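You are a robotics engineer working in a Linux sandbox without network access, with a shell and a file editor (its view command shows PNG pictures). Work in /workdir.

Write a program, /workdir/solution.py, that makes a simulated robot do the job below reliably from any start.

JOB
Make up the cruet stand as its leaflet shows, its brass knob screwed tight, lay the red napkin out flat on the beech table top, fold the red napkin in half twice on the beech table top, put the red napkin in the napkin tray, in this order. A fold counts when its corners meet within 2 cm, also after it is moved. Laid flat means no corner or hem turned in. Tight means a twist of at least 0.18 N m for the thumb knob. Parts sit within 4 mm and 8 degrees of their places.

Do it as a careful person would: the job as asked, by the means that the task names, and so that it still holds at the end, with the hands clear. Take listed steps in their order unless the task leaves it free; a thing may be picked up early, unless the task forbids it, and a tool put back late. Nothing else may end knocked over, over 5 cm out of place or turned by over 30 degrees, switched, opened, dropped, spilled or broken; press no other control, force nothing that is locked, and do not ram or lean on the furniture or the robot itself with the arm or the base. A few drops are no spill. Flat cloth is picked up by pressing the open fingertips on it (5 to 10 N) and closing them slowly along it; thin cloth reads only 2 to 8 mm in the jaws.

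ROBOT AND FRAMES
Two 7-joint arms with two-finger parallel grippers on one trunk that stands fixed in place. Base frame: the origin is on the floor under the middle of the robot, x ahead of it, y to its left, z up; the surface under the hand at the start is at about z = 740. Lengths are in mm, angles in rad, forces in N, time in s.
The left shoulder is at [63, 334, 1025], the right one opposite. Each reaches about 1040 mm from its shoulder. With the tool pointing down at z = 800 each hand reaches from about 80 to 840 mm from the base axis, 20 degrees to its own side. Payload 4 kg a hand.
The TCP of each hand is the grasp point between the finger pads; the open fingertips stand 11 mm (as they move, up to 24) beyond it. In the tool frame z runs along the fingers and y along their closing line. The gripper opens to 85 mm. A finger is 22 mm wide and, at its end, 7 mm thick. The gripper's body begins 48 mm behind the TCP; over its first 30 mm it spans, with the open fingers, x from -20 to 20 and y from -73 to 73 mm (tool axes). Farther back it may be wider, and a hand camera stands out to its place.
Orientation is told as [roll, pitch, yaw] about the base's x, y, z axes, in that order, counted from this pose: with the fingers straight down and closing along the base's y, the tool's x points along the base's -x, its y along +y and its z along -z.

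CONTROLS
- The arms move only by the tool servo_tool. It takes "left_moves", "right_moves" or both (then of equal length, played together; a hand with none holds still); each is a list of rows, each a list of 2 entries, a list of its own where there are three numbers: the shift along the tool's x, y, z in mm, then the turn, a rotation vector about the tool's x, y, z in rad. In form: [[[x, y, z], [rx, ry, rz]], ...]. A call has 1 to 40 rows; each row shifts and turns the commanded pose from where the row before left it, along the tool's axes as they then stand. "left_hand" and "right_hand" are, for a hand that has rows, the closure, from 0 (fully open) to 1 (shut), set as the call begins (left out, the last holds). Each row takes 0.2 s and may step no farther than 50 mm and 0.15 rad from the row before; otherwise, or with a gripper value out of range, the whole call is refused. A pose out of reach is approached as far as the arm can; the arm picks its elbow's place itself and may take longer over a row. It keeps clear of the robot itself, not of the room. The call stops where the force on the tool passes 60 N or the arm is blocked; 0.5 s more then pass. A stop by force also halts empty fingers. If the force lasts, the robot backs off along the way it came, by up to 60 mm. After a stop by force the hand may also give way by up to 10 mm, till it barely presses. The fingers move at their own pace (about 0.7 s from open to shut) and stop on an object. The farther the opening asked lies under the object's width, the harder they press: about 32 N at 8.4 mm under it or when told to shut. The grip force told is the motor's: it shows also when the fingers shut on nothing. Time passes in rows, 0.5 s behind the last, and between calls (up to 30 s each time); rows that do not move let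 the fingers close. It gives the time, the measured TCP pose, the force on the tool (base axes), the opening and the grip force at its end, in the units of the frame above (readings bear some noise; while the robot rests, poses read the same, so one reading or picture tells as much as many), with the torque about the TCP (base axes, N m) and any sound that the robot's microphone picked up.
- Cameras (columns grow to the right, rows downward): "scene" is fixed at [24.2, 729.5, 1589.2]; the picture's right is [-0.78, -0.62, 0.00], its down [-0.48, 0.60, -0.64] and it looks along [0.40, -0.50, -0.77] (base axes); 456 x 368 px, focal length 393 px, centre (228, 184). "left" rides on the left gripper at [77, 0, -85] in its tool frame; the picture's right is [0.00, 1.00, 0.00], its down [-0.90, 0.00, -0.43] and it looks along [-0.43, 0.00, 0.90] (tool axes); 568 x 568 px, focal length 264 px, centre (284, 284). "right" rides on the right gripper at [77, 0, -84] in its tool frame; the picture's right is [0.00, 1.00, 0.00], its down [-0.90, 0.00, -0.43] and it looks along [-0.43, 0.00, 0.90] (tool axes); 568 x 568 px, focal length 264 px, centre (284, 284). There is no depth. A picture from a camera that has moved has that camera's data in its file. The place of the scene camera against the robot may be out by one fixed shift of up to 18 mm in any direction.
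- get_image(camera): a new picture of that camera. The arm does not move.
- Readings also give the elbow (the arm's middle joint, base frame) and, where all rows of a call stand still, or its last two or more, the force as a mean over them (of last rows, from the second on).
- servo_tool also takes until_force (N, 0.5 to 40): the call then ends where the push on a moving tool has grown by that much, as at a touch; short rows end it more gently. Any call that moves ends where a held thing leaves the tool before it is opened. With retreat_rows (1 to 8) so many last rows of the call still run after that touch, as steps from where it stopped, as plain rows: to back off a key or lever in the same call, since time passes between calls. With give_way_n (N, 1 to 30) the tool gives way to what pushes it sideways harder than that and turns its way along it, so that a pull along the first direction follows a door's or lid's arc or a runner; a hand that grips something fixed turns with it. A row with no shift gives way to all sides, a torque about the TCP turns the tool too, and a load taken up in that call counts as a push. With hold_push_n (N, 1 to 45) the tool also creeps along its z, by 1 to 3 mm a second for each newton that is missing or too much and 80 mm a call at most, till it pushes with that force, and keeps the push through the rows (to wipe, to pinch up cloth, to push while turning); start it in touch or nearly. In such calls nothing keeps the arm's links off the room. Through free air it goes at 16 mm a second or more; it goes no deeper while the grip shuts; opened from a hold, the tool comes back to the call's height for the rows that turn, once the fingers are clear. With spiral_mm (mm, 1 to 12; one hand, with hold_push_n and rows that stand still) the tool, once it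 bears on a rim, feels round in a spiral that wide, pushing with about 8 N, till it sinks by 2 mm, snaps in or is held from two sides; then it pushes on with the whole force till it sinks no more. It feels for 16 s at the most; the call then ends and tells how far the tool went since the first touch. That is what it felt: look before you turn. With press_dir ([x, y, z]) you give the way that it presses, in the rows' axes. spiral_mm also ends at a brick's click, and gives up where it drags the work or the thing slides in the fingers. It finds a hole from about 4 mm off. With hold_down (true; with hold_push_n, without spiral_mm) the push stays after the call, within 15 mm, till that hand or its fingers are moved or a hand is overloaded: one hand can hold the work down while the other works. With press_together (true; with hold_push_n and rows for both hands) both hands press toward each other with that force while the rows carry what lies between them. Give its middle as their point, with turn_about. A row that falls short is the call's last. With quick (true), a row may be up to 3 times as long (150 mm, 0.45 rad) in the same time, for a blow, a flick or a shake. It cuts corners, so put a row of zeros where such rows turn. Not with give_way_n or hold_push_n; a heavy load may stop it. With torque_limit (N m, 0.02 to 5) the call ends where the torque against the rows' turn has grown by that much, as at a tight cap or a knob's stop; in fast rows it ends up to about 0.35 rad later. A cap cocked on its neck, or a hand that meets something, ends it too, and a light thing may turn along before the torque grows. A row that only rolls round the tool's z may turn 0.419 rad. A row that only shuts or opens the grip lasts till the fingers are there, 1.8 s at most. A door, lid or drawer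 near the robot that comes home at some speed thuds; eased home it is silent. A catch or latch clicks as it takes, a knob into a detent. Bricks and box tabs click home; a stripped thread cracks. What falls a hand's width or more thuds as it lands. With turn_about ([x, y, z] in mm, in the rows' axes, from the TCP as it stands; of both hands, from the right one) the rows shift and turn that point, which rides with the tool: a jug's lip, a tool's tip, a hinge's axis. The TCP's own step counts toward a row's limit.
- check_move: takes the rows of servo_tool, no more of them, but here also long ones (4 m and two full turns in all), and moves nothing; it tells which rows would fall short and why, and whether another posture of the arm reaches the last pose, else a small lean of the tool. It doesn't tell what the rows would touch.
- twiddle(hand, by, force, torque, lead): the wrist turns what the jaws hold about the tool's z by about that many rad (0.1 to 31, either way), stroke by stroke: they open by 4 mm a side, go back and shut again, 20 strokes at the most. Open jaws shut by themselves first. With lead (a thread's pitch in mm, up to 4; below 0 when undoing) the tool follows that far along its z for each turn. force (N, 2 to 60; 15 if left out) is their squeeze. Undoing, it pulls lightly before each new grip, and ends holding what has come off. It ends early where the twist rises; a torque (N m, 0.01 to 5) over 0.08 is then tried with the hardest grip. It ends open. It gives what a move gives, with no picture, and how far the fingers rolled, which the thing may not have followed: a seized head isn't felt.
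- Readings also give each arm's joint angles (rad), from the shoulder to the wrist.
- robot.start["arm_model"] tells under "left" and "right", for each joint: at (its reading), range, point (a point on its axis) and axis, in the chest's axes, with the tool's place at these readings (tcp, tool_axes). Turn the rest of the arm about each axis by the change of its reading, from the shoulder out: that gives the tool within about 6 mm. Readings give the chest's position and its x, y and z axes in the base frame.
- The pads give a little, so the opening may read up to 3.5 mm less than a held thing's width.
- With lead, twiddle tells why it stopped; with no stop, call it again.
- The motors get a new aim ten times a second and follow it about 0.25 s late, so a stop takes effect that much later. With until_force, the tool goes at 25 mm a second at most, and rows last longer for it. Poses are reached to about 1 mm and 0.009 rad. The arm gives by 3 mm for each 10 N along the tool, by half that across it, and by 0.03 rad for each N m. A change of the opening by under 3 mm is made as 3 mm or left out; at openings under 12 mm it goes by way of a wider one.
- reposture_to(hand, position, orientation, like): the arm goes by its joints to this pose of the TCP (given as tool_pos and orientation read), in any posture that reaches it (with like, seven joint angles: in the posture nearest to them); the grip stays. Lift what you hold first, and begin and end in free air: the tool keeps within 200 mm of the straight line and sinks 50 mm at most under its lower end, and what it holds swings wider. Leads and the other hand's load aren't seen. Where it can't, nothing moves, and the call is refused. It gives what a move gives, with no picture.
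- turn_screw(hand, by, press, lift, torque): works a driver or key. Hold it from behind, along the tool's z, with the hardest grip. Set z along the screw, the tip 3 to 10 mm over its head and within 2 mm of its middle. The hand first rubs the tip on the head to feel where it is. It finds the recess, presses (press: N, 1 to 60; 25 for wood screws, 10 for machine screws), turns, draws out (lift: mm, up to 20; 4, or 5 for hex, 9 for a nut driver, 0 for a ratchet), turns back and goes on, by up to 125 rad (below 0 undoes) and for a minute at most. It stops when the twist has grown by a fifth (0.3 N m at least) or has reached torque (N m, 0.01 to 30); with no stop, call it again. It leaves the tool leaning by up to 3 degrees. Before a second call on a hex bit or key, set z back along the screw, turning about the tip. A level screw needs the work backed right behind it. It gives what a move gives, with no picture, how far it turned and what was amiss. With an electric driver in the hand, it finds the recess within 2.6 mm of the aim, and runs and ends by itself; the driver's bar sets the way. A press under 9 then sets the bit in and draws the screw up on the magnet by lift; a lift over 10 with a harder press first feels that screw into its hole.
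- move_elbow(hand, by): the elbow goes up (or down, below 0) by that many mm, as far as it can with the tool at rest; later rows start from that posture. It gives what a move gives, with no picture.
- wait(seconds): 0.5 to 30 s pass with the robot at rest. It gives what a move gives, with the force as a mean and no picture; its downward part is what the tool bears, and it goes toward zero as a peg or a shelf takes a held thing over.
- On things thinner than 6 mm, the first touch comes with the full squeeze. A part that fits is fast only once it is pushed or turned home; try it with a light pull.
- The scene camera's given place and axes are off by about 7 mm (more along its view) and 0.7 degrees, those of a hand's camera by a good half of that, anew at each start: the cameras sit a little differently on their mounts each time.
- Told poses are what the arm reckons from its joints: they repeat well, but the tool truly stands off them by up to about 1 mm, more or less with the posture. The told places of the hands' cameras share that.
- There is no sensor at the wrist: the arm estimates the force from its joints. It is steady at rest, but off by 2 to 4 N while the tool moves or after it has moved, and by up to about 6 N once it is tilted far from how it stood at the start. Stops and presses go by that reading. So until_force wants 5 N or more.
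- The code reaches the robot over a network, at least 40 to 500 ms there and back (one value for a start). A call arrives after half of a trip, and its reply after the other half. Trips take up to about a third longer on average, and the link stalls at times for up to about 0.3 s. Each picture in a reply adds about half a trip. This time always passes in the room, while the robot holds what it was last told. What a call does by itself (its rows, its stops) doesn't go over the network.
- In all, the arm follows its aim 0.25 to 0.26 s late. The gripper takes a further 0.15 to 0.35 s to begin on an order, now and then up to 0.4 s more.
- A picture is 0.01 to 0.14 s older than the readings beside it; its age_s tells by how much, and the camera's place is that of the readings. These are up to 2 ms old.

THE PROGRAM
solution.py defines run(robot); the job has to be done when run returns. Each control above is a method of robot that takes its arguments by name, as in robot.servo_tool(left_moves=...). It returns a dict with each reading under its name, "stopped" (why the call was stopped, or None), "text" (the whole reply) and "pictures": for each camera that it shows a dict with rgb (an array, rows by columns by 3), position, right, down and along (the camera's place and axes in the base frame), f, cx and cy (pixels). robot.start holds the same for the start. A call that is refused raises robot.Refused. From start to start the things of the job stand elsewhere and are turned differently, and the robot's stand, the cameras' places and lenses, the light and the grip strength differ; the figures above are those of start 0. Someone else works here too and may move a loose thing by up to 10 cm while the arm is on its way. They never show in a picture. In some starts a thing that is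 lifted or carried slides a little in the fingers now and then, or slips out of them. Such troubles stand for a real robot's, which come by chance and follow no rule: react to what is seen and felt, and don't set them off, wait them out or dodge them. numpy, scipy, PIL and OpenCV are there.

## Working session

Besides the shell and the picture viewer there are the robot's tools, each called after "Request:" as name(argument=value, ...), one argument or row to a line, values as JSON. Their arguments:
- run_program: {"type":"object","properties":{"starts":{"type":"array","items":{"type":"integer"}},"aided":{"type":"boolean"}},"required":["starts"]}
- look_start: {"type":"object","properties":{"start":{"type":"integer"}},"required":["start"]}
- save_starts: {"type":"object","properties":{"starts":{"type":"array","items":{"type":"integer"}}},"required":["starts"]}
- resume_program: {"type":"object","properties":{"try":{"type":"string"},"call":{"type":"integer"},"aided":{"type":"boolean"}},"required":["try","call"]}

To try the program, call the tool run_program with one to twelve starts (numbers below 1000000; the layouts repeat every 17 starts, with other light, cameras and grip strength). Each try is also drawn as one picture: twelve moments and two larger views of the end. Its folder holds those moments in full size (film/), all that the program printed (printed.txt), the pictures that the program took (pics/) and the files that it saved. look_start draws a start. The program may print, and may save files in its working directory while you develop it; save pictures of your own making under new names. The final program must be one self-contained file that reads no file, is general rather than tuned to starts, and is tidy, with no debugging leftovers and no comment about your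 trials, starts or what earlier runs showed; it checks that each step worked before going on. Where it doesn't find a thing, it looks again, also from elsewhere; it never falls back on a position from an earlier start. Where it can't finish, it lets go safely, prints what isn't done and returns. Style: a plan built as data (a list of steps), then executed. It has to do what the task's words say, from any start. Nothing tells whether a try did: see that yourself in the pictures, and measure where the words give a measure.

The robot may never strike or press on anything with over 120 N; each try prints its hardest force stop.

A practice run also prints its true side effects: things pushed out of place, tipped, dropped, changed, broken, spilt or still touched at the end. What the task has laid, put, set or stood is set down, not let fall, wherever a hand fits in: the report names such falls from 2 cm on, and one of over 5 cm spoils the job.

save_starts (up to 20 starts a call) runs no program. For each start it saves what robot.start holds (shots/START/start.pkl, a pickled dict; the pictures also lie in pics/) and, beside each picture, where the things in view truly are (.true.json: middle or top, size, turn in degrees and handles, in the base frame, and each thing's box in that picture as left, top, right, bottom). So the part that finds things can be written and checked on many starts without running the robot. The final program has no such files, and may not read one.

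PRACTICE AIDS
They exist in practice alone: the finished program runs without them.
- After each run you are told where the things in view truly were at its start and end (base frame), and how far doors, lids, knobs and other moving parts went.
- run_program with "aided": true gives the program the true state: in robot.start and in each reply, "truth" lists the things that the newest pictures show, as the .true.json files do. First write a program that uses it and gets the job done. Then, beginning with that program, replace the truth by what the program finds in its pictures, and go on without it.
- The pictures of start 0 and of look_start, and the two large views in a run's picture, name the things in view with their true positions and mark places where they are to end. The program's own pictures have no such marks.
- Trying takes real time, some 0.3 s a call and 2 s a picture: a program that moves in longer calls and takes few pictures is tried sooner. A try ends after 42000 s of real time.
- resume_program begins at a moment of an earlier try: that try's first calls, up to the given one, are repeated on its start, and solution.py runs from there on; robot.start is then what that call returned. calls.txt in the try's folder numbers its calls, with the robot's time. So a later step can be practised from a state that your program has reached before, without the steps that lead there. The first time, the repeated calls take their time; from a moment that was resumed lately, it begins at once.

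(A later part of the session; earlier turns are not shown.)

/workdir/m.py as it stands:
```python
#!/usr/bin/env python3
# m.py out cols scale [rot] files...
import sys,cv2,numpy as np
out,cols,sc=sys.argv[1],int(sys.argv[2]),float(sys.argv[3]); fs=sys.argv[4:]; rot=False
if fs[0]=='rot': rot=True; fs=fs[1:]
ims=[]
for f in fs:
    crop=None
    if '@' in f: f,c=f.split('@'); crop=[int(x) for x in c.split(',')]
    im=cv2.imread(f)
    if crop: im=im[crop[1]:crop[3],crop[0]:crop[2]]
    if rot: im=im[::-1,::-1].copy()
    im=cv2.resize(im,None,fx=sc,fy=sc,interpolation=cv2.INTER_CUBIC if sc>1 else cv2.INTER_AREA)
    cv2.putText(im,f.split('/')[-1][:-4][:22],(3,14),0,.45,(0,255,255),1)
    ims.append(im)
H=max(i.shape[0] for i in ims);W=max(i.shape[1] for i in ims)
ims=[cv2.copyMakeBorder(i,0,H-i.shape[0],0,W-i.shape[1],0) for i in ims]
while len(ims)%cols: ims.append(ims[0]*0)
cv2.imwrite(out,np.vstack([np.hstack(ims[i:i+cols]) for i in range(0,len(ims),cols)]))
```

```bash
cd /workdir; cat gl.sh mm.sh; cat src/f_cloth.py; ./gl.sh 136 'RESULT\|== [fsc]\|FAILED\|LETGO' 130 | head -220
```

```text
#!/bin/bash
# gl.sh RUNPREFIX [pattern]: the marked lines of the logs
for d in /workdir/runs/$1*; do echo "## $(basename $d)"; grep -h "${2:-^>>\|^!!}" $d/log.txt | sed 's/, /,/g' | cut -c1-${3:-190}; done
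#!/bin/bash
# mm.sh RUN cols scale [name filter]: montage, hand pictures cropped
cd /workdir; rm -f v/a.png; python3 m.py v/a.png ${2:-4} ${3:-0.8} $(for f in runs/$1*/s[0-9]*$4*.png; do case $f in *[lr].png) echo $f@84,100,484,500;; *) echo $f;; esac; done)


# ---------------------------------------------------------------- seeing the napkin

SIDE, CELL, LYING = 318.0, 19.7, TABLE + 1
Peak = collections.namedtuple("Peak", "point inward likeness")


def across(way):
    """The level direction to the left of another."""
    return np.cross(UP, unit(at(way, 0)))


def disc(radius):
    return cv2.getStructuringElement(cv2.MORPH_ELLIPSE, (2 * radius + 1,) * 2)


class Cloth:
    """The napkin as some views show it: mapped from straight above, a millimetre to a cell."""

    def __init__(self, views, middle, half=330, level=LYING):
        self.views, self.level = views, level
        self.origin = at(middle, level) - [half, half, 0]
        self.plane = self.origin + mesh(np.arange(2 * half), np.arange(2 * half), 0)
        red = (mean_tint(views, "red", self.plane) > 0).astype(np.uint8)
        labels, count = ndimage.label(cv2.morphologyEx(red, cv2.MORPH_CLOSE, disc(9)))
        sizes = np.bincount(labels.ravel(), minlength=2)[1:]
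        if sizes.max() < 2500:
            raise Failed("the napkin was not found")
        self.mask = ndimage.binary_fill_holes(labels == sizes.argmax() + 1)
        self.area, self.middle = float(self.mask.sum()), self.plane[self.mask].mean(0)
        border = max(cv2.findContours(self.mask.astype(np.uint8), cv2.RETR_EXTERNAL, cv2.CHAIN_APPROX_NONE)[0], key=len)
        self.outline = self.plane[border[:, 0, 1], border[:, 0, 0]]

    def covers(self, points):
        return pick(self.mask.astype(np.float32), (points - self.origin)[..., 1::-1]) > 0.5

    def is_whole(self):
        """Whether the views reach beyond the outline all round."""
        beyond = self.outline + 12 * np.array([unit(way) for way in self.outline - self.middle])
        return np.mean(sum(view.sees(beyond) for view in self.views) < 0.5) < 0.02

    def shows_in(self, view, near):
        """Whether a later view has the cloth in the same place, around a point."""
        points = at(near, self.level) + mesh(*[np.arange(-90, 91, 3)] * 2, 0).reshape(-1, 3)
        points = points[view.sees(points) > 0.9]
        red, expected = view.tint_at("red", points) > 0, self.covers(points)
        DEV(self, f"same {(red & expected).sum() / max(expected.sum(), 1):.2f} {(red & ~expected).sum() / max(red.sum(), 1):.2f}", 1)
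        return (red & expected).sum() > 0.4 * expected.sum() and (red & expected).sum() > 0.5 * red.sum()

    def directions(self):
        """The two directions of its edges that are nearest to ahead and to the left."""
        angle = np.radians(cv2.minAreaRect(self.outline[:, :2].astype(np.float32))[2])
        return heading(wrap(4 * angle) / 4), heading(wrap(4 * angle) / 4 + np.pi / 2)

    def is_flat(self):
        corners = [peak for peak in self.peaks() if peak.likeness > 0.55]
        return len(corners) == 4 and self.area > 0.915 * SIDE ** 2

    def paleness(self, points):
        """From 0 on the red ground to 1 on a stripe."""
        seen = sum(view.sees(points) for view in self.views)
        redness = sum(pick(view.colours()[..., 1], view.project(points)) * view.sees(points) for view in self.views)
        return np.clip((0.65 - redness / np.maximum(seen, 1e-3)) / 0.5, 0, 1) * (seen > 0.9) * self.covers(points)

    def on_stripe(self, point, way, reach=24):
        """The nearest point on a stripe that runs about along `way` near a point."""
        offsets = np.arange(-reach, reach + 0.1, 0.5)
        patch = at(point, self.level) + offsets[:, None, None] * across(way) + np.arange(-9, 10)[:, None] * unit(at(way, 0))
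        profile = ndimage.gaussian_filter1d(np.median(self.paleness(patch), 1), 5)
        if np.ptp(profile) < 0.2:
            raise Failed("the napkin's middle stripe cannot be made out")
        return at(point, self.level) + offsets[profile.argmax()] * across(way)

    def edge(self, point, way):
        """Where the cloth ends, going from a point on it along `way`."""
        line = at(point, self.level) + np.outer(np.arange(0, 400, 0.5), unit(at(way, 0)))
        return line[np.argmin(self.covers(line))]

    def tip(self, way):
        """The point of the outline that lies farthest along a direction."""
        return self.outline[np.argmax(self.outline @ way)]

    def corner(self, first, second):
        """Where the two edges meet that face these directions; a curled tip does not count."""
        tip, normals, levels = self.tip(first + second), [], []
        for facing, other in ((first, second), (second, first)):
            lines = tip - np.arange(14, 62, 2)[:, None, None] * other - np.arange(-25, 25, 0.5)[:, None] * facing
            covered = self.covers(lines)
            rim = lines[np.arange(len(lines)), covered.argmax(1)]
            rim = rim[covered.any(1) & ~covered[:, 0] & (sum(view.sees(rim + 4 * facing) for view in self.views) > 0.9)]
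            if len(rim) < 10:
                return tip
            slope, level = np.polyfit(rim @ other, rim @ facing, 1)
            normals.append((facing - slope * other)[:2])
            levels.append(level)
        return at(np.linalg.solve(normals, levels), self.level)

    def peaks(self):
        """The jutting points of the outline, each with its likeness to a flat corner of the napkin."""
        line = ndimage.gaussian_filter1d(self.outline, 2, axis=0, mode="wrap")
        before, after = np.roll(line, 30, 0) - line, np.roll(line, -30, 0) - line
        sharpness = (before * after).sum(1) / np.linalg.norm(before, axis=1) / np.linalg.norm(after, axis=1)
        sharpness[~self.covers(line + (before + after) / 3)] = -1
        peaks = []
        for index in np.flatnonzero((sharpness == ndimage.maximum_filter1d(sharpness, 50, mode="wrap")) & (sharpness > -0.8)):
            ways = [unit(line[(index + 56 * sign) % len(line)] - line[(index + 12 * sign) % len(line)]) for sign in (1, -1)]
            steps = np.arange(6, 74, 2.0)
            patch = line[index] + steps[:, None, None] * ways[0] + steps[:, None] * ways[1]
            pale, likeness = self.paleness(patch), 0.0
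            for first, second in itertools.product(np.arange(30, 46, 2), repeat=2):
                stripes = np.add.outer(np.abs(steps - first) < 3, np.abs(steps - second) < 3)
                likeness = max(likeness, np.corrcoef(stripes.ravel(), pale.ravel() + 1e-6 * stripes.ravel())[0, 1])
            likeness *= self.covers(patch).mean() ** 2 * np.clip(2.5 - 3 * abs(ways[0] @ ways[1]), 0, 1)
            peaks.append(Peak(line[index], unit(before[index] + after[index]), likeness))
        return peaks
## 136_start38
!! FAILED put the pepper shaker in its well 199 stopped in row 9 (left hand): the held thing left the tool; the commanded pose is 
!! FAILED put the pepper shaker in its well 328 the pepper shaker is no longer where it was
>> == cruet done 6 real 15 min
!! FAILED flat 855 the napkin would not lie flat
>> == flat: False call 864 real 38 min
!! FAILED flat 1245 the napkin would not lie flat
>> == flat: False call 1254 real 59 min
!! FAILED flat 1642 the napkin would not lie flat
>> == flat: False call 1652 real 82 min
## 136_start44
!! FAILED find the cruet stand and its parts 18 the colours of the wells cannot be made out
>> == cruet done 6 real 12 min
!! FAILED flat 421 the napkin is not in the right hand
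>> == flat: False call 434 real 17 min
!! FAILED flat 829 the napkin would not lie flat
>> == flat: False call 838 real 45 min
!! FAILED flat 1237 the napkin would not lie flat
>> == flat: False call 1246 real 69 min
## 136_start50
>> == cruet done 6 real 10 min
!! FAILED flat 594 the napkin would not lie flat
>> == flat: False call 603 real 33 min
!! FAILED flat 990 the napkin would not lie flat
>> == flat: False call 999 real 58 min
!! FAILED flat 1252 the napkin is not in the left hand
!! LETGO stopped in row 4 (left hand): the arm was blocked; the commanded pose is now the measured one
>> == flat: False call 1255 real 74 min
!! FAILED flat 1257 stopped in row 4 (right hand): the arm was blocked; the commanded pose is now the measured one
>> == flat: False call 1270 real 74 min
## 136_start52
!! FAILED start the knob on the thread 65 the thumb knob is no longer where it was
!! FAILED put the pepper shaker in its well 212 the pepper shaker has turned in the fingers
>> == cruet done 6 real 14 min
>> == flat: True call 499 real 24 min
>> == fold1: True call 541 real 27 min
>> == check1: True call 546 real 27 min
>> RESULT1 4
>> == fold2: True call 588 real 30 min
>> == check2: True call 596 real 30 min
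>> RESULT2 50
!! FAILED flat 798 the napkin would not lie flat
>> == flat: False call 807 real 45 min
>> == flat: True call 1089 real 66 min
>> == fold1: True call 1132 real 69 min
>> == check1: True call 1137 real 69 min
>> RESULT1 9
>> == fold2: True call 1183 real 73 min
>> == check2: True call 1190 real 73 min
>> RESULT2 23
>> == stow: True call 1222 real 76 min
>> == check3: True call 1227 real 76 min
>> RESULT3 24
## 136_start54
>> == cruet done 6 real 11 min
!! FAILED flat 666 the napkin would not lie flat
>> == flat: False call 675 real 40 min
!! FAILED flat 1072 the napkin would not lie flat
>> == flat: False call 1081 real 67 min
!! FAILED flat 1160 the fingers do not get hold of the napkin
>> == flat: False call 1169 real 73 min
## 136_start56
>> == cruet done 6 real 11 min
!! FAILED flat 657 the napkin would not lie flat
>> == flat: False call 666 real 35 min
!! FAILED flat 1076 the napkin would not lie flat
>> == flat: False call 1085 real 63 min
!! FAILED flat 1301 the napkin is not in the left hand
>> == flat: False call 1314 real 79 min
!! FAILED flat 1332 the napkin is not in the left hand
>> == flat: False call 1345 real 82 min
## 136_start57
!! FAILED put the post over the rod 39 stopped in row 2 (left hand): the held thing left the tool; the commanded pose is now the m
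>> == cruet done 6 real 10 min
!! FAILED flat 317 the right hand cannot reach [ 715. -137.  839.]
>> == flat: False call 327 real 12 min
!! FAILED flat 729 the napkin would not lie flat
>> == flat: False call 738 real 38 min
!! FAILED flat 1134 the napkin would not lie flat
>> == flat: False call 1143 real 64 min
## 136_start58
>> == cruet done 6 real 14 min
!! FAILED flat 627 the napkin would not lie flat
>> == flat: False call 636 real 39 min
!! FAILED flat 1033 the napkin would not lie flat
>> == flat: False call 1043 real 67 min
>> == flat: True call 1132 real 73 min
>> == fold1: True call 1176 real 76 min
>> == check1: True call 1182 real 76 min
>> RESULT1 15
>> == fold2: True call 1225 real 78 min
>> == check2: True call 1232 real 78 min
>> RESULT2 35
## 136_start59
!! FAILED start the knob on the thread 69 the thumb knob has turned in the fingers
>> == cruet done 6 real 13 min
!! FAILED flat 722 the napkin would not lie flat
>> == flat: False call 731 real 35 min
!! FAILED flat 1136 the napkin would not lie flat
>> == flat: False call 1145 real 62 min
## 136_start63
>> == cruet done 6 real 12 min
>> == flat: True call 493 real 27 min
>> == fold1: True call 536 real 29 min
>> == check1: True call 542 real 29 min
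>> RESULT1 33
>> == flat: True call 706 real 40 min
!! FAILED fold1 728 the napkin is not in the left hand
>> == fold1: False call 741 real 42 min
!! FAILED flat 1008 the napkin is not in the left hand
>> == flat: False call 1017 real 60 min
!! FAILED flat 1103 the left hand cannot reach [345. -92. 904.]
>> == flat: False call 1116 real 66 min
!! FAILED flat 1125 the left hand cannot reach [345. -92. 904.]
>> == flat: False call 1132 real 67 min
!! FAILED flat 1188 the left hand cannot reach [349. -75. 904.]
>> == flat: False call 1195 real 70 min
## 136_start64
>> == cruet done 6 real 9 min
!! FAILED flat 463 the napkin is not in the right hand
>> == flat: False call 476 real 22 min
!! FAILED flat 869 the napkin would not lie flat
>> == flat: False call 878 real 46 min
!! FAILED flat 908 the napkin is not in the left hand
>> == flat: False call 917 real 48 min
!! FAILED flat 1318 the napkin would not lie flat
>> == flat: False call 1329 real 71 min
## 136_start65
>> == cruet done 6 real 10 min
!! FAILED flat 306 the right hand cannot reach [ 713. -178.  839.]
>> == flat: False call 316 real 12 min
>> == flat: True call 606 real 30 min
>> == fold1: True call 655 real 33 min
>> == check1: True call 661 real 34 min
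>> RESULT1 53
!! FAILED flat 1060 the napkin would not lie flat
>> == flat: False call 1069 real 60 min
```

```bash
cd /workdir; ls runs/136_start56/s*.png | wc -l; python3 m.py v/a.png 6 0.75 $(ls runs/136_start56/s*look*.png | head -12) $(ls runs/136_start58/s*look*.png | head -12)
```

```text
29
```

View /workdir/v/a.png

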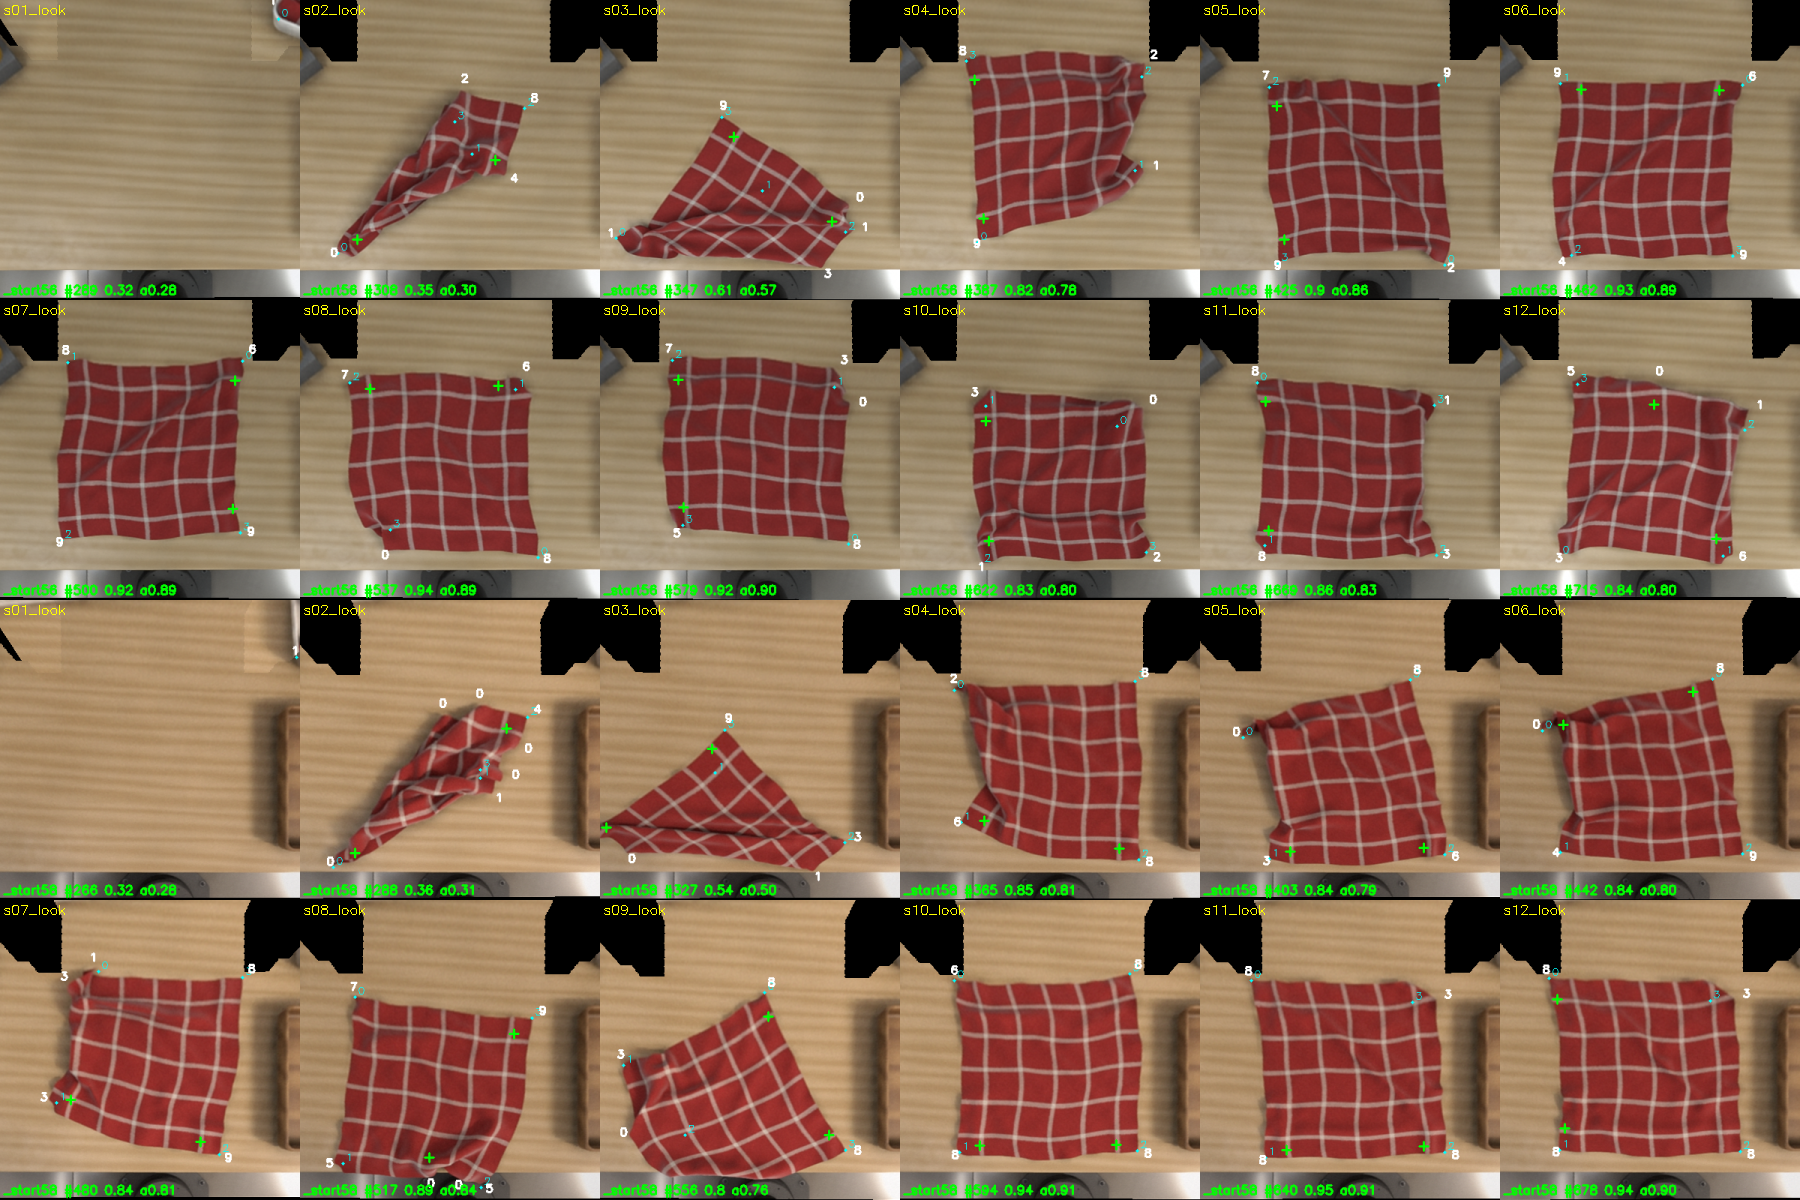

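```bash
cd /workdir; ./gl.sh 124 ' look call' 70 | awk '/^##/{printf "\n%s ",$2} /look call/{printf "%s/%s ",$8,$10}'; ./gl.sh 136 ' look call' 70 | awk '/^##/{printf "\n%s ",$2} /look call/{printf "%d/%d ",$8*100,$10*100}'
```

```text
124_start11 0.32/0.287 0.41/0.376 0.57/0.53 0.44/0.395 0.49/0.452 0.47/0.435 0.9/0.868 0.93/0.905 0.97/0.93 
124_start15 0.31/0.307 0.48/0.449 0.52/0.487 0.88/0.86 0.98/0.954 
124_start2 0.32/0.295 0.36/0.326 0.6/0.57 0.94/0.894 0.95/0.925 
124_start34 0.32/0.27 0.35/0.311 0.44/0.401 0.5/0.453 0.53/0.481 0.48/0.419 0.46/0.429 0.47/0.419 0.46/0.403 0.91/0.859 0.94/0.9 0.93/0.894 0.92/0.88 
124_start38 
124_start39 0.32/0.278 0.4/0.352 0.51/0.474 0.55/0.499 0.95/0.903 0.97/0.927 0.22/0.208 0.24/0.214 0.23/0.203 0.24/0.208 0.27/0.236 0.32/0.294 0.29/0.269 0.37/0.328 0.39/0.369 
124_start42 0.32/0.298 0.48/0.444 0.33/0.304 0.7/0.66 0.96/0.943 
124_start43 0.32/0.264 0.4/0.341 0.38/0.352 0.43/0.399 0.43/0.409 0.56/0.516 0.96/0.928 0.95/0.918 
124_start44 
124_start46 0.32/0.277 0.36/0.315 0.56/0.519 0.93/0.893 0.96/0.91 0.99/0.946 
124_start47 0.32/0.286 0.37/0.347 0.61/0.561 0.88/0.854 0.67/0.626 0.8/0.766 0.93/0.883 0.96/0.936 0.99/0.954 0.7/0.653 0.94/0.894 0.98/0.945 0.32/0.281 0.35/0.316 
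124_start50 
136_start38 32/29 41/37 56/52 57/54 79/75 83/80 88/84 90/87 56/52 39/35 42/38 45/42 85/80 89/87 91/87 90/86 88/85 57/54 73/69 90/87 87/84 77/75 80/78 85/83 68/64 82/78 84/80 80/76 73/70 71/68 67/64 72/69 
136_start44 32/27 49/44 28/24 54/50 65/62 74/70 76/73 88/85 88/85 93/89 92/89 89/85 57/53 80/75 88/84 87/83 94/89 93/88 92/88 92/87 95/90 77/73 91/87 85/81 87/81 91/86 85/81 83/78 62/58 
136_start50 31/25 41/37 46/41 35/29 24/19 45/40 33/30 59/56 65/62 74/71 87/84 90/86 89/86 92/88 88/84 68/65 82/79 88/86 90/87 89/87 91/88 89/85 82/79 91/88 91/88 88/85 83/80 32/30 46/42 45/41 42/37 79/75 
136_start52 33/28 38/34 55/51 94/90 95/91 26/23 20/18 18/15 17/15 17/13 17/14 23/22 28/27 19/16 24/22 30/27 39/36 54/52 88/85 90/86 94/90 93/90 95/93 25/23 26/23 26/24 25/21 25/22 
136_start54 32/27 43/39 51/46 42/37 49/45 42/38 43/39 42/38 85/82 84/80 90/87 78/75 89/85 93/90 92/89 88/84 83/79 72/69 83/79 85/82 88/84 83/78 79/74 85/82 81/79 75/73 85/81 
136_start56 32/27 35/30 61/57 82/77 90/86 93/88 92/88 94/89 92/89 83/79 86/82 84/79 75/70 87/83 89/86 91/88 93/89 92/88 93/89 93/89 55/50 77/73 85/81 89/84 87/82 78/73 28/25 22/19 19/17 
136_start57 32/29 52/48 61/56 71/66 89/85 89/86 91/87 90/86 91/86 57/54 90/87 92/88 93/89 92/88 94/91 66/64 56/53 84/81 92/89 93/89 87/84 54/50 46/43 44/41 36/32 37/33 37/34 27/23 35/28 
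136_start58 32/27 36/31 54/49 85/80 84/79 84/80 84/81 89/84 80/76 94/90 95/90 94/90 94/90 90/86 59/54 59/55 64/60 84/80 91/86 92/88 92/89 88/86 97/93 27/23 22/18 20/19 24/22 
136_start59 32/28 49/45 56/53 86/82 86/82 85/80 93/89 87/83 86/82 87/82 82/79 84/80 52/49 82/78 83/78 85/82 84/81 53/50 56/52 39/35 51/47 82/77 89/87 88/85 89/86 56/53 68/65 75/71 64/61 
136_start63 32/28 38/34 57/55 86/83 86/83 88/84 95/92 50/45 90/86 83/79 93/91 97/93 33/29 63/59 85/82 89/84 93/89 89/86 87/84 82/79 76/72 86/83 86/84 86/83 85/82 85/82 61/57 87/84 89/85 93/90 
136_start64 32/27 38/33 51/45 46/41 44/39 30/28 24/19 32/28 33/26 38/34 64/59 87/84 91/88 60/56 85/82 81/77 86/80 84/81 51/48 79/75 88/82 91/88 93/89 89/86 55/51 74/69 85/81 89/84 70/69 84/78 83/77 85/79 79/74 
136_start65 32/22 37/30 52/47 79/72 78/74 90/86 94/90 94/90 95/91 50/47 43/39 43/39 59/55 87/83 92/88 89/84 90/87 90/85 92/88 50/45 91/88 91/87 93/89 91/87 82/77 77/73 79/73 68/66 83/78 
```

```bash
cd /workdir; grep -n "def unpinch" -A22 exp/old_hands3.txt; grep -n "def shake_out" -A26 exp/old_napkin3.txt; cat src/a_core.py
```

```text
141:    def unpinch(self, line):
142-        """Press the pinched corners on the table and open the fingers outward, which draws their ridges flat."""
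143-        poses, self.holding = dict(self.body.aim), ()
144-        DEV(self, "laid", 2)
145-        self.bear([({h: (p + SIDES[h] * opening / 2 * line, r) for h, (p, r) in poses.items()}, opening)
146-                   for opening in (0, 18, 36, 52)], 6)
147-        DEV(self, "unpinched", 2)
148-        self.rise(poses)
149-
150-    def rise(self, hands, by=70):
151-        self.body.move({h: self.reaching(h, self.tips(h) + by * UP, self.body.aim[h][1], self.body.width(h)) for h in hands})
152-
153-    def scoop(self, cloth, edges, outward, axes, layers, bite, force=7, drop=1.5):
154-        """Take all layers at {hand: point of an edge}: one finger pins them, the other pushes the edge into a ridge."""
155-        body, edges = self.body, {h: at(p, TABLE + 7 + 2 * layers) for h, p in edges.items()}
156-        stances = [stance(edges, outward, axes, -bite, w - bite, tilt=-drop / (w + 7))
157-                   for w in np.linspace(bite + 5, 22, round((bite - 10) / 8.5))]
158-        self.hover(*stances[0], cloth)
159-        self.bear(stances, force)
160-        poses, _ = stance({h: at(p, self.tips(h)[2] + 4) for h, p in edges.items()}, outward, axes, -bite, 22 - bite)
161-        for _ in range(2):
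162-            body.move({h: (body.aim[h][0] + p - body.pose(h)[0], r) for h, (p, r) in poses.items()})
163-        for opening in (13, 0):
142:    def shake_out(self, cloth, points, flip=False):
143-        """Lift the napkin by two points, pull it taut between them and draw it down onto the work spot."""
144-        hands, line = self.hands, unit(points["left"] - points["right"])
145-        middle, span = np.mean(list(points.values()), 0), apart(*points.values())
146-        way = AHEAD * np.sign(across(line) @ (cloth.middle - middle)) * (-1 if flip else 1)
147-        hands.pinch(cloth, points, line, self.pinch_axes(points))
148-        hands.carry(middle, line, span, 110, 25)
149-        hands.carry(self.spot, LEFTWARD, span, 335, 30)
150-        span = hands.tauten(self.spot, 335, 390)
151-        hang = np.interp(span, [240, 340], [SIDE - 25, 235])
152-        start = self.spot - way * (hang - 90) + LEFTWARD * max(span / 2 - 130, 0)
153-        start[0] = max(start[0], 305)
154-        for along, height in ((0, hang + 30), (25, hang - 25), (0.46 * hang, 0.58 * hang), (hang - 30, 60),
155-                              (hang + 20, 26), (hang + 55, 10)):
156-            hands.carry(start + along * way, LEFTWARD, span, height)
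157-        hands.unpinch(LEFTWARD)
158-
159-    def lay_flat(self):
160-        for _ in range(10):
161-            before, cloth = self.cloth, self.look()
162-            self.stalls = self.stalls + 1 if before and abs(cloth.area - before.area) < 0.06 * SIDE ** 2 else 0
163-            holds = self.holds(cloth)
164-            points = holds[self.stalls // 2 % len(holds)] if holds else None
165-            DEV(self, "look", 1, cloth, points)
166-            if cloth.is_flat():
167-                return
168-            boxes = [box for box in (self.basket, self.tray) if np.mean(box.outside_by(cloth.outline) < 10) > 0.6]
"""Cruet stand and napkin: assemble the stand, then spread, fold and stow the napkin."""
import collections
import functools
import itertools

import cv2
import numpy as np
from scipy import ndimage, optimize, spatial
from scipy.spatial.transform import Rotation

HANDS = ("left", "right")
UP = np.array([0.0, 0.0, 1.0])
TOOL_DOWN = np.diag([-1.0, 1.0, -1.0])
STILL = [[0.0, 0.0, 0.0], [0.0, 0.0, 0.0]]
FULL_OPENING = 85.0


class Failed(Exception):
    """A step did not work out; the plan may try it again."""


class OutOfReach(Failed):
    """An arm fell short of a pose."""


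# ---------------------------------------------------------------- geometry

def unit(v):
    v = np.asarray(v, float)
    return v / max(np.linalg.norm(v), 1e-9)


def turn(rotvec):
    return Rotation.from_rotvec(rotvec).as_matrix()


def rotvec_of(matrix):
    return Rotation.from_matrix(matrix).as_rotvec()


def wrap(angle):
    return (angle + np.pi) % (2 * np.pi) - np.pi


def heading(angle):
    return np.array([np.cos(angle), np.sin(angle), 0.0])


def bearing(v):
    return float(np.arctan2(v[1], v[0]))


def at(xy, z):
    return np.array([xy[0], xy[1], z], float)


def apart(a, b):
    return float(np.hypot(a[0] - b[0], a[1] - b[1]))


def down(yaw=0.0, lean=0.0, toward=None):
    """Tool axes: fingers down, camera trailing behind heading `yaw`, tips leaning `toward` a heading."""
    toward = yaw if toward is None else toward
    return turn(np.cross(heading(toward), UP) * lean) @ turn(UP * yaw) @ TOOL_DOWN


def tip_reach(opening):
    """How far the fingertips stand beyond the TCP at this opening."""
    return float(np.interp(opening, [0, 20, 36, 50, 65, 85], [24.0, 23.8, 22.5, 20.5, 17.5, 11.0]))


# ---------------------------------------------------------------- arm model

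class Arm:
    """Kinematics of one arm, to foresee what it reaches and how its wrist winds up."""

    def __init__(self, model, chest):
        self.zero = np.array(model["at"])
        self.limit = np.array(model["range"])
        self.points = np.array(model["point"]) + chest
        self.axes = np.array([unit(a) for a in model["axis"]])
        self.tcp = np.array(model["tcp"]) + chest
        self.tool = Rotation.from_matrix(np.array(model["tool_axes"]).T).as_matrix()
        self.shoulder = self.points[1]

    def forward(self, q):
        spins = turn(self.axes * (q - self.zero)[:, None])
        rot, shift, points, axes = np.eye(3), np.zeros(3), [], []
        for spin, point, axis in zip(spins, self.points, self.axes):
            points.append(rot @ point + shift)
            axes.append(rot @ axis)
            shift = shift + rot @ (point - spin @ point)
            rot = rot @ spin
        return rot @ self.tcp + shift, rot @ self.tool, np.array(points), np.array(axes)

    def follow(self, q, poses):
        """Joint angles after tracking these poses with an endless last joint, and the worst miss in mm."""
        q, worst = np.array(q, float), 0.0
        low, high = self.limit[:6, 0] + 0.05, self.limit[:6, 1] - 0.05
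        low[3] = 0.25
        for position, axes in poses:
            for _ in range(8):
                p, r, points, joints = self.forward(q)
                error = np.r_[(position - p) / 300, rotvec_of(axes @ r.T)]
                if np.linalg.norm(error) < 0.004:
                    break
                jac = np.vstack([np.cross(joints, p - points).T / 300, joints.T])
                ease = np.r_[np.clip(np.minimum(q[:6] - low, high - q[:6]) / 0.3, 0.15, 1), 1]
                step = ease * (jac.T @ np.linalg.solve(jac * ease @ jac.T + 2e-3 * np.eye(6), error))
                q += step / max(1.0, np.abs(step).max() / 0.4)
                q[:6] = np.clip(q[:6], low, high)
            worst = max(worst, 300 * np.linalg.norm(error))
        return q, worst

    def stretch(self, position, axes):
        """Share of the arm's length that it takes to put the wrist behind this pose."""
        hand = np.linalg.norm(self.tcp - self.points[5])
        length = np.linalg.norm(self.points[3] - self.points[1]) + np.linalg.norm(self.points[5] - self.points[3])
        return np.linalg.norm(position - hand * axes[:, 2] - self.shoulder) / length


# ---------------------------------------------------------------- motion

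def glide(start, end, count, spin=0):
    """Poses on the straight way from one pose to another, with `spin` more full turns of the wrist."""
    swing = rotvec_of(start[1].T @ end[1])
    return [(start[0] + (end[0] - start[0]) * t, start[1] @ turn(swing * t) @ turn(UP * 2 * np.pi * spin * t))
            for t in np.arange(1, count + 1) / count]


def rows_along(start, path):
    """The servo rows that lead from a pose through these others."""
    return [[(r.T @ (position - p)).tolist(), rotvec_of(r.T @ axes).tolist()]
            for (p, r), (position, axes) in zip([start, *path], path)]


def rows_needed(start, end, step, spin=0, swing=0.14):
    twist = rotvec_of(start[1].T @ end[1])
    angle = np.hypot(np.linalg.norm(twist[:2]), twist[2] + 2 * np.pi * spin)
    if spin:
        angle += np.linalg.norm(twist[:2])
    return int(max(1, np.ceil(np.linalg.norm(end[0] - start[0]) / step), np.ceil(angle / swing)))


class Body:
    """The robot's two hands: readings, the poses last commanded, and moves in the base frame."""

    def __init__(self, robot):
        self.robot = robot
        self.now = dict(robot.start)
        chest = np.array(self.now["chest position"], float)
        self.arms = {h: Arm(robot.start["arm_model"][h], chest) for h in HANDS}
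        self.aim = {h: self.pose(h) for h in HANDS}
        self.first_joints = {h: self.joints(h) for h in HANDS}
        self.heeds_losses = True

    def pose(self, hand):
        axes = Rotation.from_euler("xyz", self.now[hand + "_orientation"]).as_matrix() @ TOOL_DOWN
        return np.array(self.now[hand + "_tool_pos"], float), axes

    def width(self, hand):
        return self.now[hand + "_grip_width"]

    def force(self, hand):
        return np.array(self.now[hand + "_wrist_force"], float)

    def joints(self, hand):
        return np.array(self.now[hand + "_joint angles"], float)

    def call(self, control, **arguments):
        try:
            reply = getattr(self.robot, control)(**arguments)
        except self.robot.Refused as refusal:
            raise Failed(f"{control} was refused: {refusal}") from refusal
        self.now.update(reply)
        return reply

    def play(self, paths, opening=None, **options):
        """Lead the hands through these poses, one a row. Tells whether an awaited touch ended the move."""
        for hand, width in (opening or {}).items():
            options[hand + "_hand"] = float(np.clip(1 - width / FULL_OPENING, 0, 1))
        total = len(next(iter(paths.values())))
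        for first in range(0, total, 40):
            moves = {}
            for hand, path in paths.items():
                moves[hand + "_moves"] = rows_along(self.aim[hand], path[first:first + 40])
                self.aim[hand] = path[first:first + 40][-1]
            reply = self.call("servo_tool", **moves, **options)
            stopped = reply["stopped"]
            for hand in paths:
                (p, r), (aim_p, aim_r) = self.pose(hand), self.aim[hand]
                miss = max(np.linalg.norm(p - aim_p), 100 * np.linalg.norm(rotvec_of(r.T @ aim_r)))
                if stopped or miss > 2.5:
                    self.aim[hand] = (p, r)
                if miss > 10 and not stopped and any(hand in key and "out of reach" in key for key in reply):
                    raise OutOfReach(f"the {hand} hand cannot reach {np.round(aim_p)}")
            if stopped and ("spiral_mm" in options or "until_force" in options and "changed by" in stopped):
                return True
            if stopped and (self.heeds_losses or "left the tool" not in stopped):
                raise Failed(stopped)
        return False

    def reaches(self, hand, poses):
        """Ask the robot whether the hand gets through these poses from where it is."""
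        reply = self.robot.check_move(**{hand + "_moves": rows_along(self.aim[hand], poses)})
        return "fall short" not in reply["text"]

    def untangle(self, hand, position, axes):
        """Bring an arm with a joint at its end into a pose by its joints, in a posture like its first."""
        self.call("reposture_to", hand=hand, position=position.tolist(), like=[*self.first_joints[hand][:6].tolist(), 0],
                  orientation=Rotation.from_matrix(axes @ TOOL_DOWN).as_euler("xyz").tolist())
        self.aim[hand] = self.pose(hand)

    def foresee(self, hand, poses):
        """Joint angles and worst miss if the hand went through these poses by the short way."""
        way, last = [], self.aim[hand]
        for pose in poses:
            way += glide(last, pose, rows_needed(last, pose, 80, swing=0.35))
            last = pose
        return self.arms[hand].follow(self.joints(hand), way)

    def move(self, goals, step=45.0, swing=0.14, unwind=False, then=(), **options):
        """Move hands straight to {hand: (position, axes)}; with `unwind` the wrist may go the long way round."""
        goals = {h: (np.array(p, float), self.aim[h][1] if r is None else r) for h, (p, r) in goals.items()}
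        spins = dict.fromkeys(goals, 0)
        if unwind:
            for hand, goal in goals.items():
                joints = np.array([self.foresee(hand, [goal, *then][:n + 1])[0] for n in range(len(then) + 1)])
                winding = joints[:, 6] + 0.85 * joints[:, 4]
                middle = (winding.max() + winding.min()) / 2
                if np.abs(joints[:, 6]).max() > 2.6 and abs(middle) > np.pi + 0.2:
                    arm = self.arms[hand]
                    spins[hand] = -int(np.sign(middle) * np.sign(arm.axes[6] @ arm.tool[:, 2]))
        count = max(rows_needed(self.aim[h], g, step, spins[h], swing) for h, g in goals.items())
        return self.play({h: glide(self.aim[h], g, count, spins[h]) for h, g in goals.items()}, **options)

    def go(self, hand, position, axes=None, opening=None, **options):
        opening = None if opening is None else {hand: opening}
        return self.move({hand: (position, axes)}, opening=opening, **options)

    def shift(self, hand, by, **options):
        return self.go(hand, self.aim[hand][0] + np.array(by, float), **options)

    def jaws(self, hand, opening, rows=1, **options):
        return self.play({hand: [self.aim[hand]] * rows}, {hand: opening}, **options)

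    def leaning(self, hand, position, axes, most=0.97):
        """These axes, with the fingers leaned away from the shoulder as far as it takes to reach a position."""
        arm = self.arms[hand]
        hinge = np.cross(heading(bearing(position - arm.shoulder)), UP)
        leaned = [turn(hinge * lean) @ axes for lean in np.arange(0, 0.9, 0.04)]
        return next((r for r in leaned if arm.stretch(position, r) < most), leaned[-1])

    def settle(self, hand, position, axes, within=0.6):
        """Trim the commanded pose till the measured one is where it should be."""
        for _ in range(4):
            p, r = self.pose(hand)
            if np.linalg.norm(position - p) < within and np.linalg.norm(rotvec_of(r.T @ axes)) < 0.008:
                break
            aim_p, aim_r = self.aim[hand]
            self.go(hand, aim_p + 0.8 * (position - p), turn(0.8 * rotvec_of(axes @ r.T)) @ aim_r)
```

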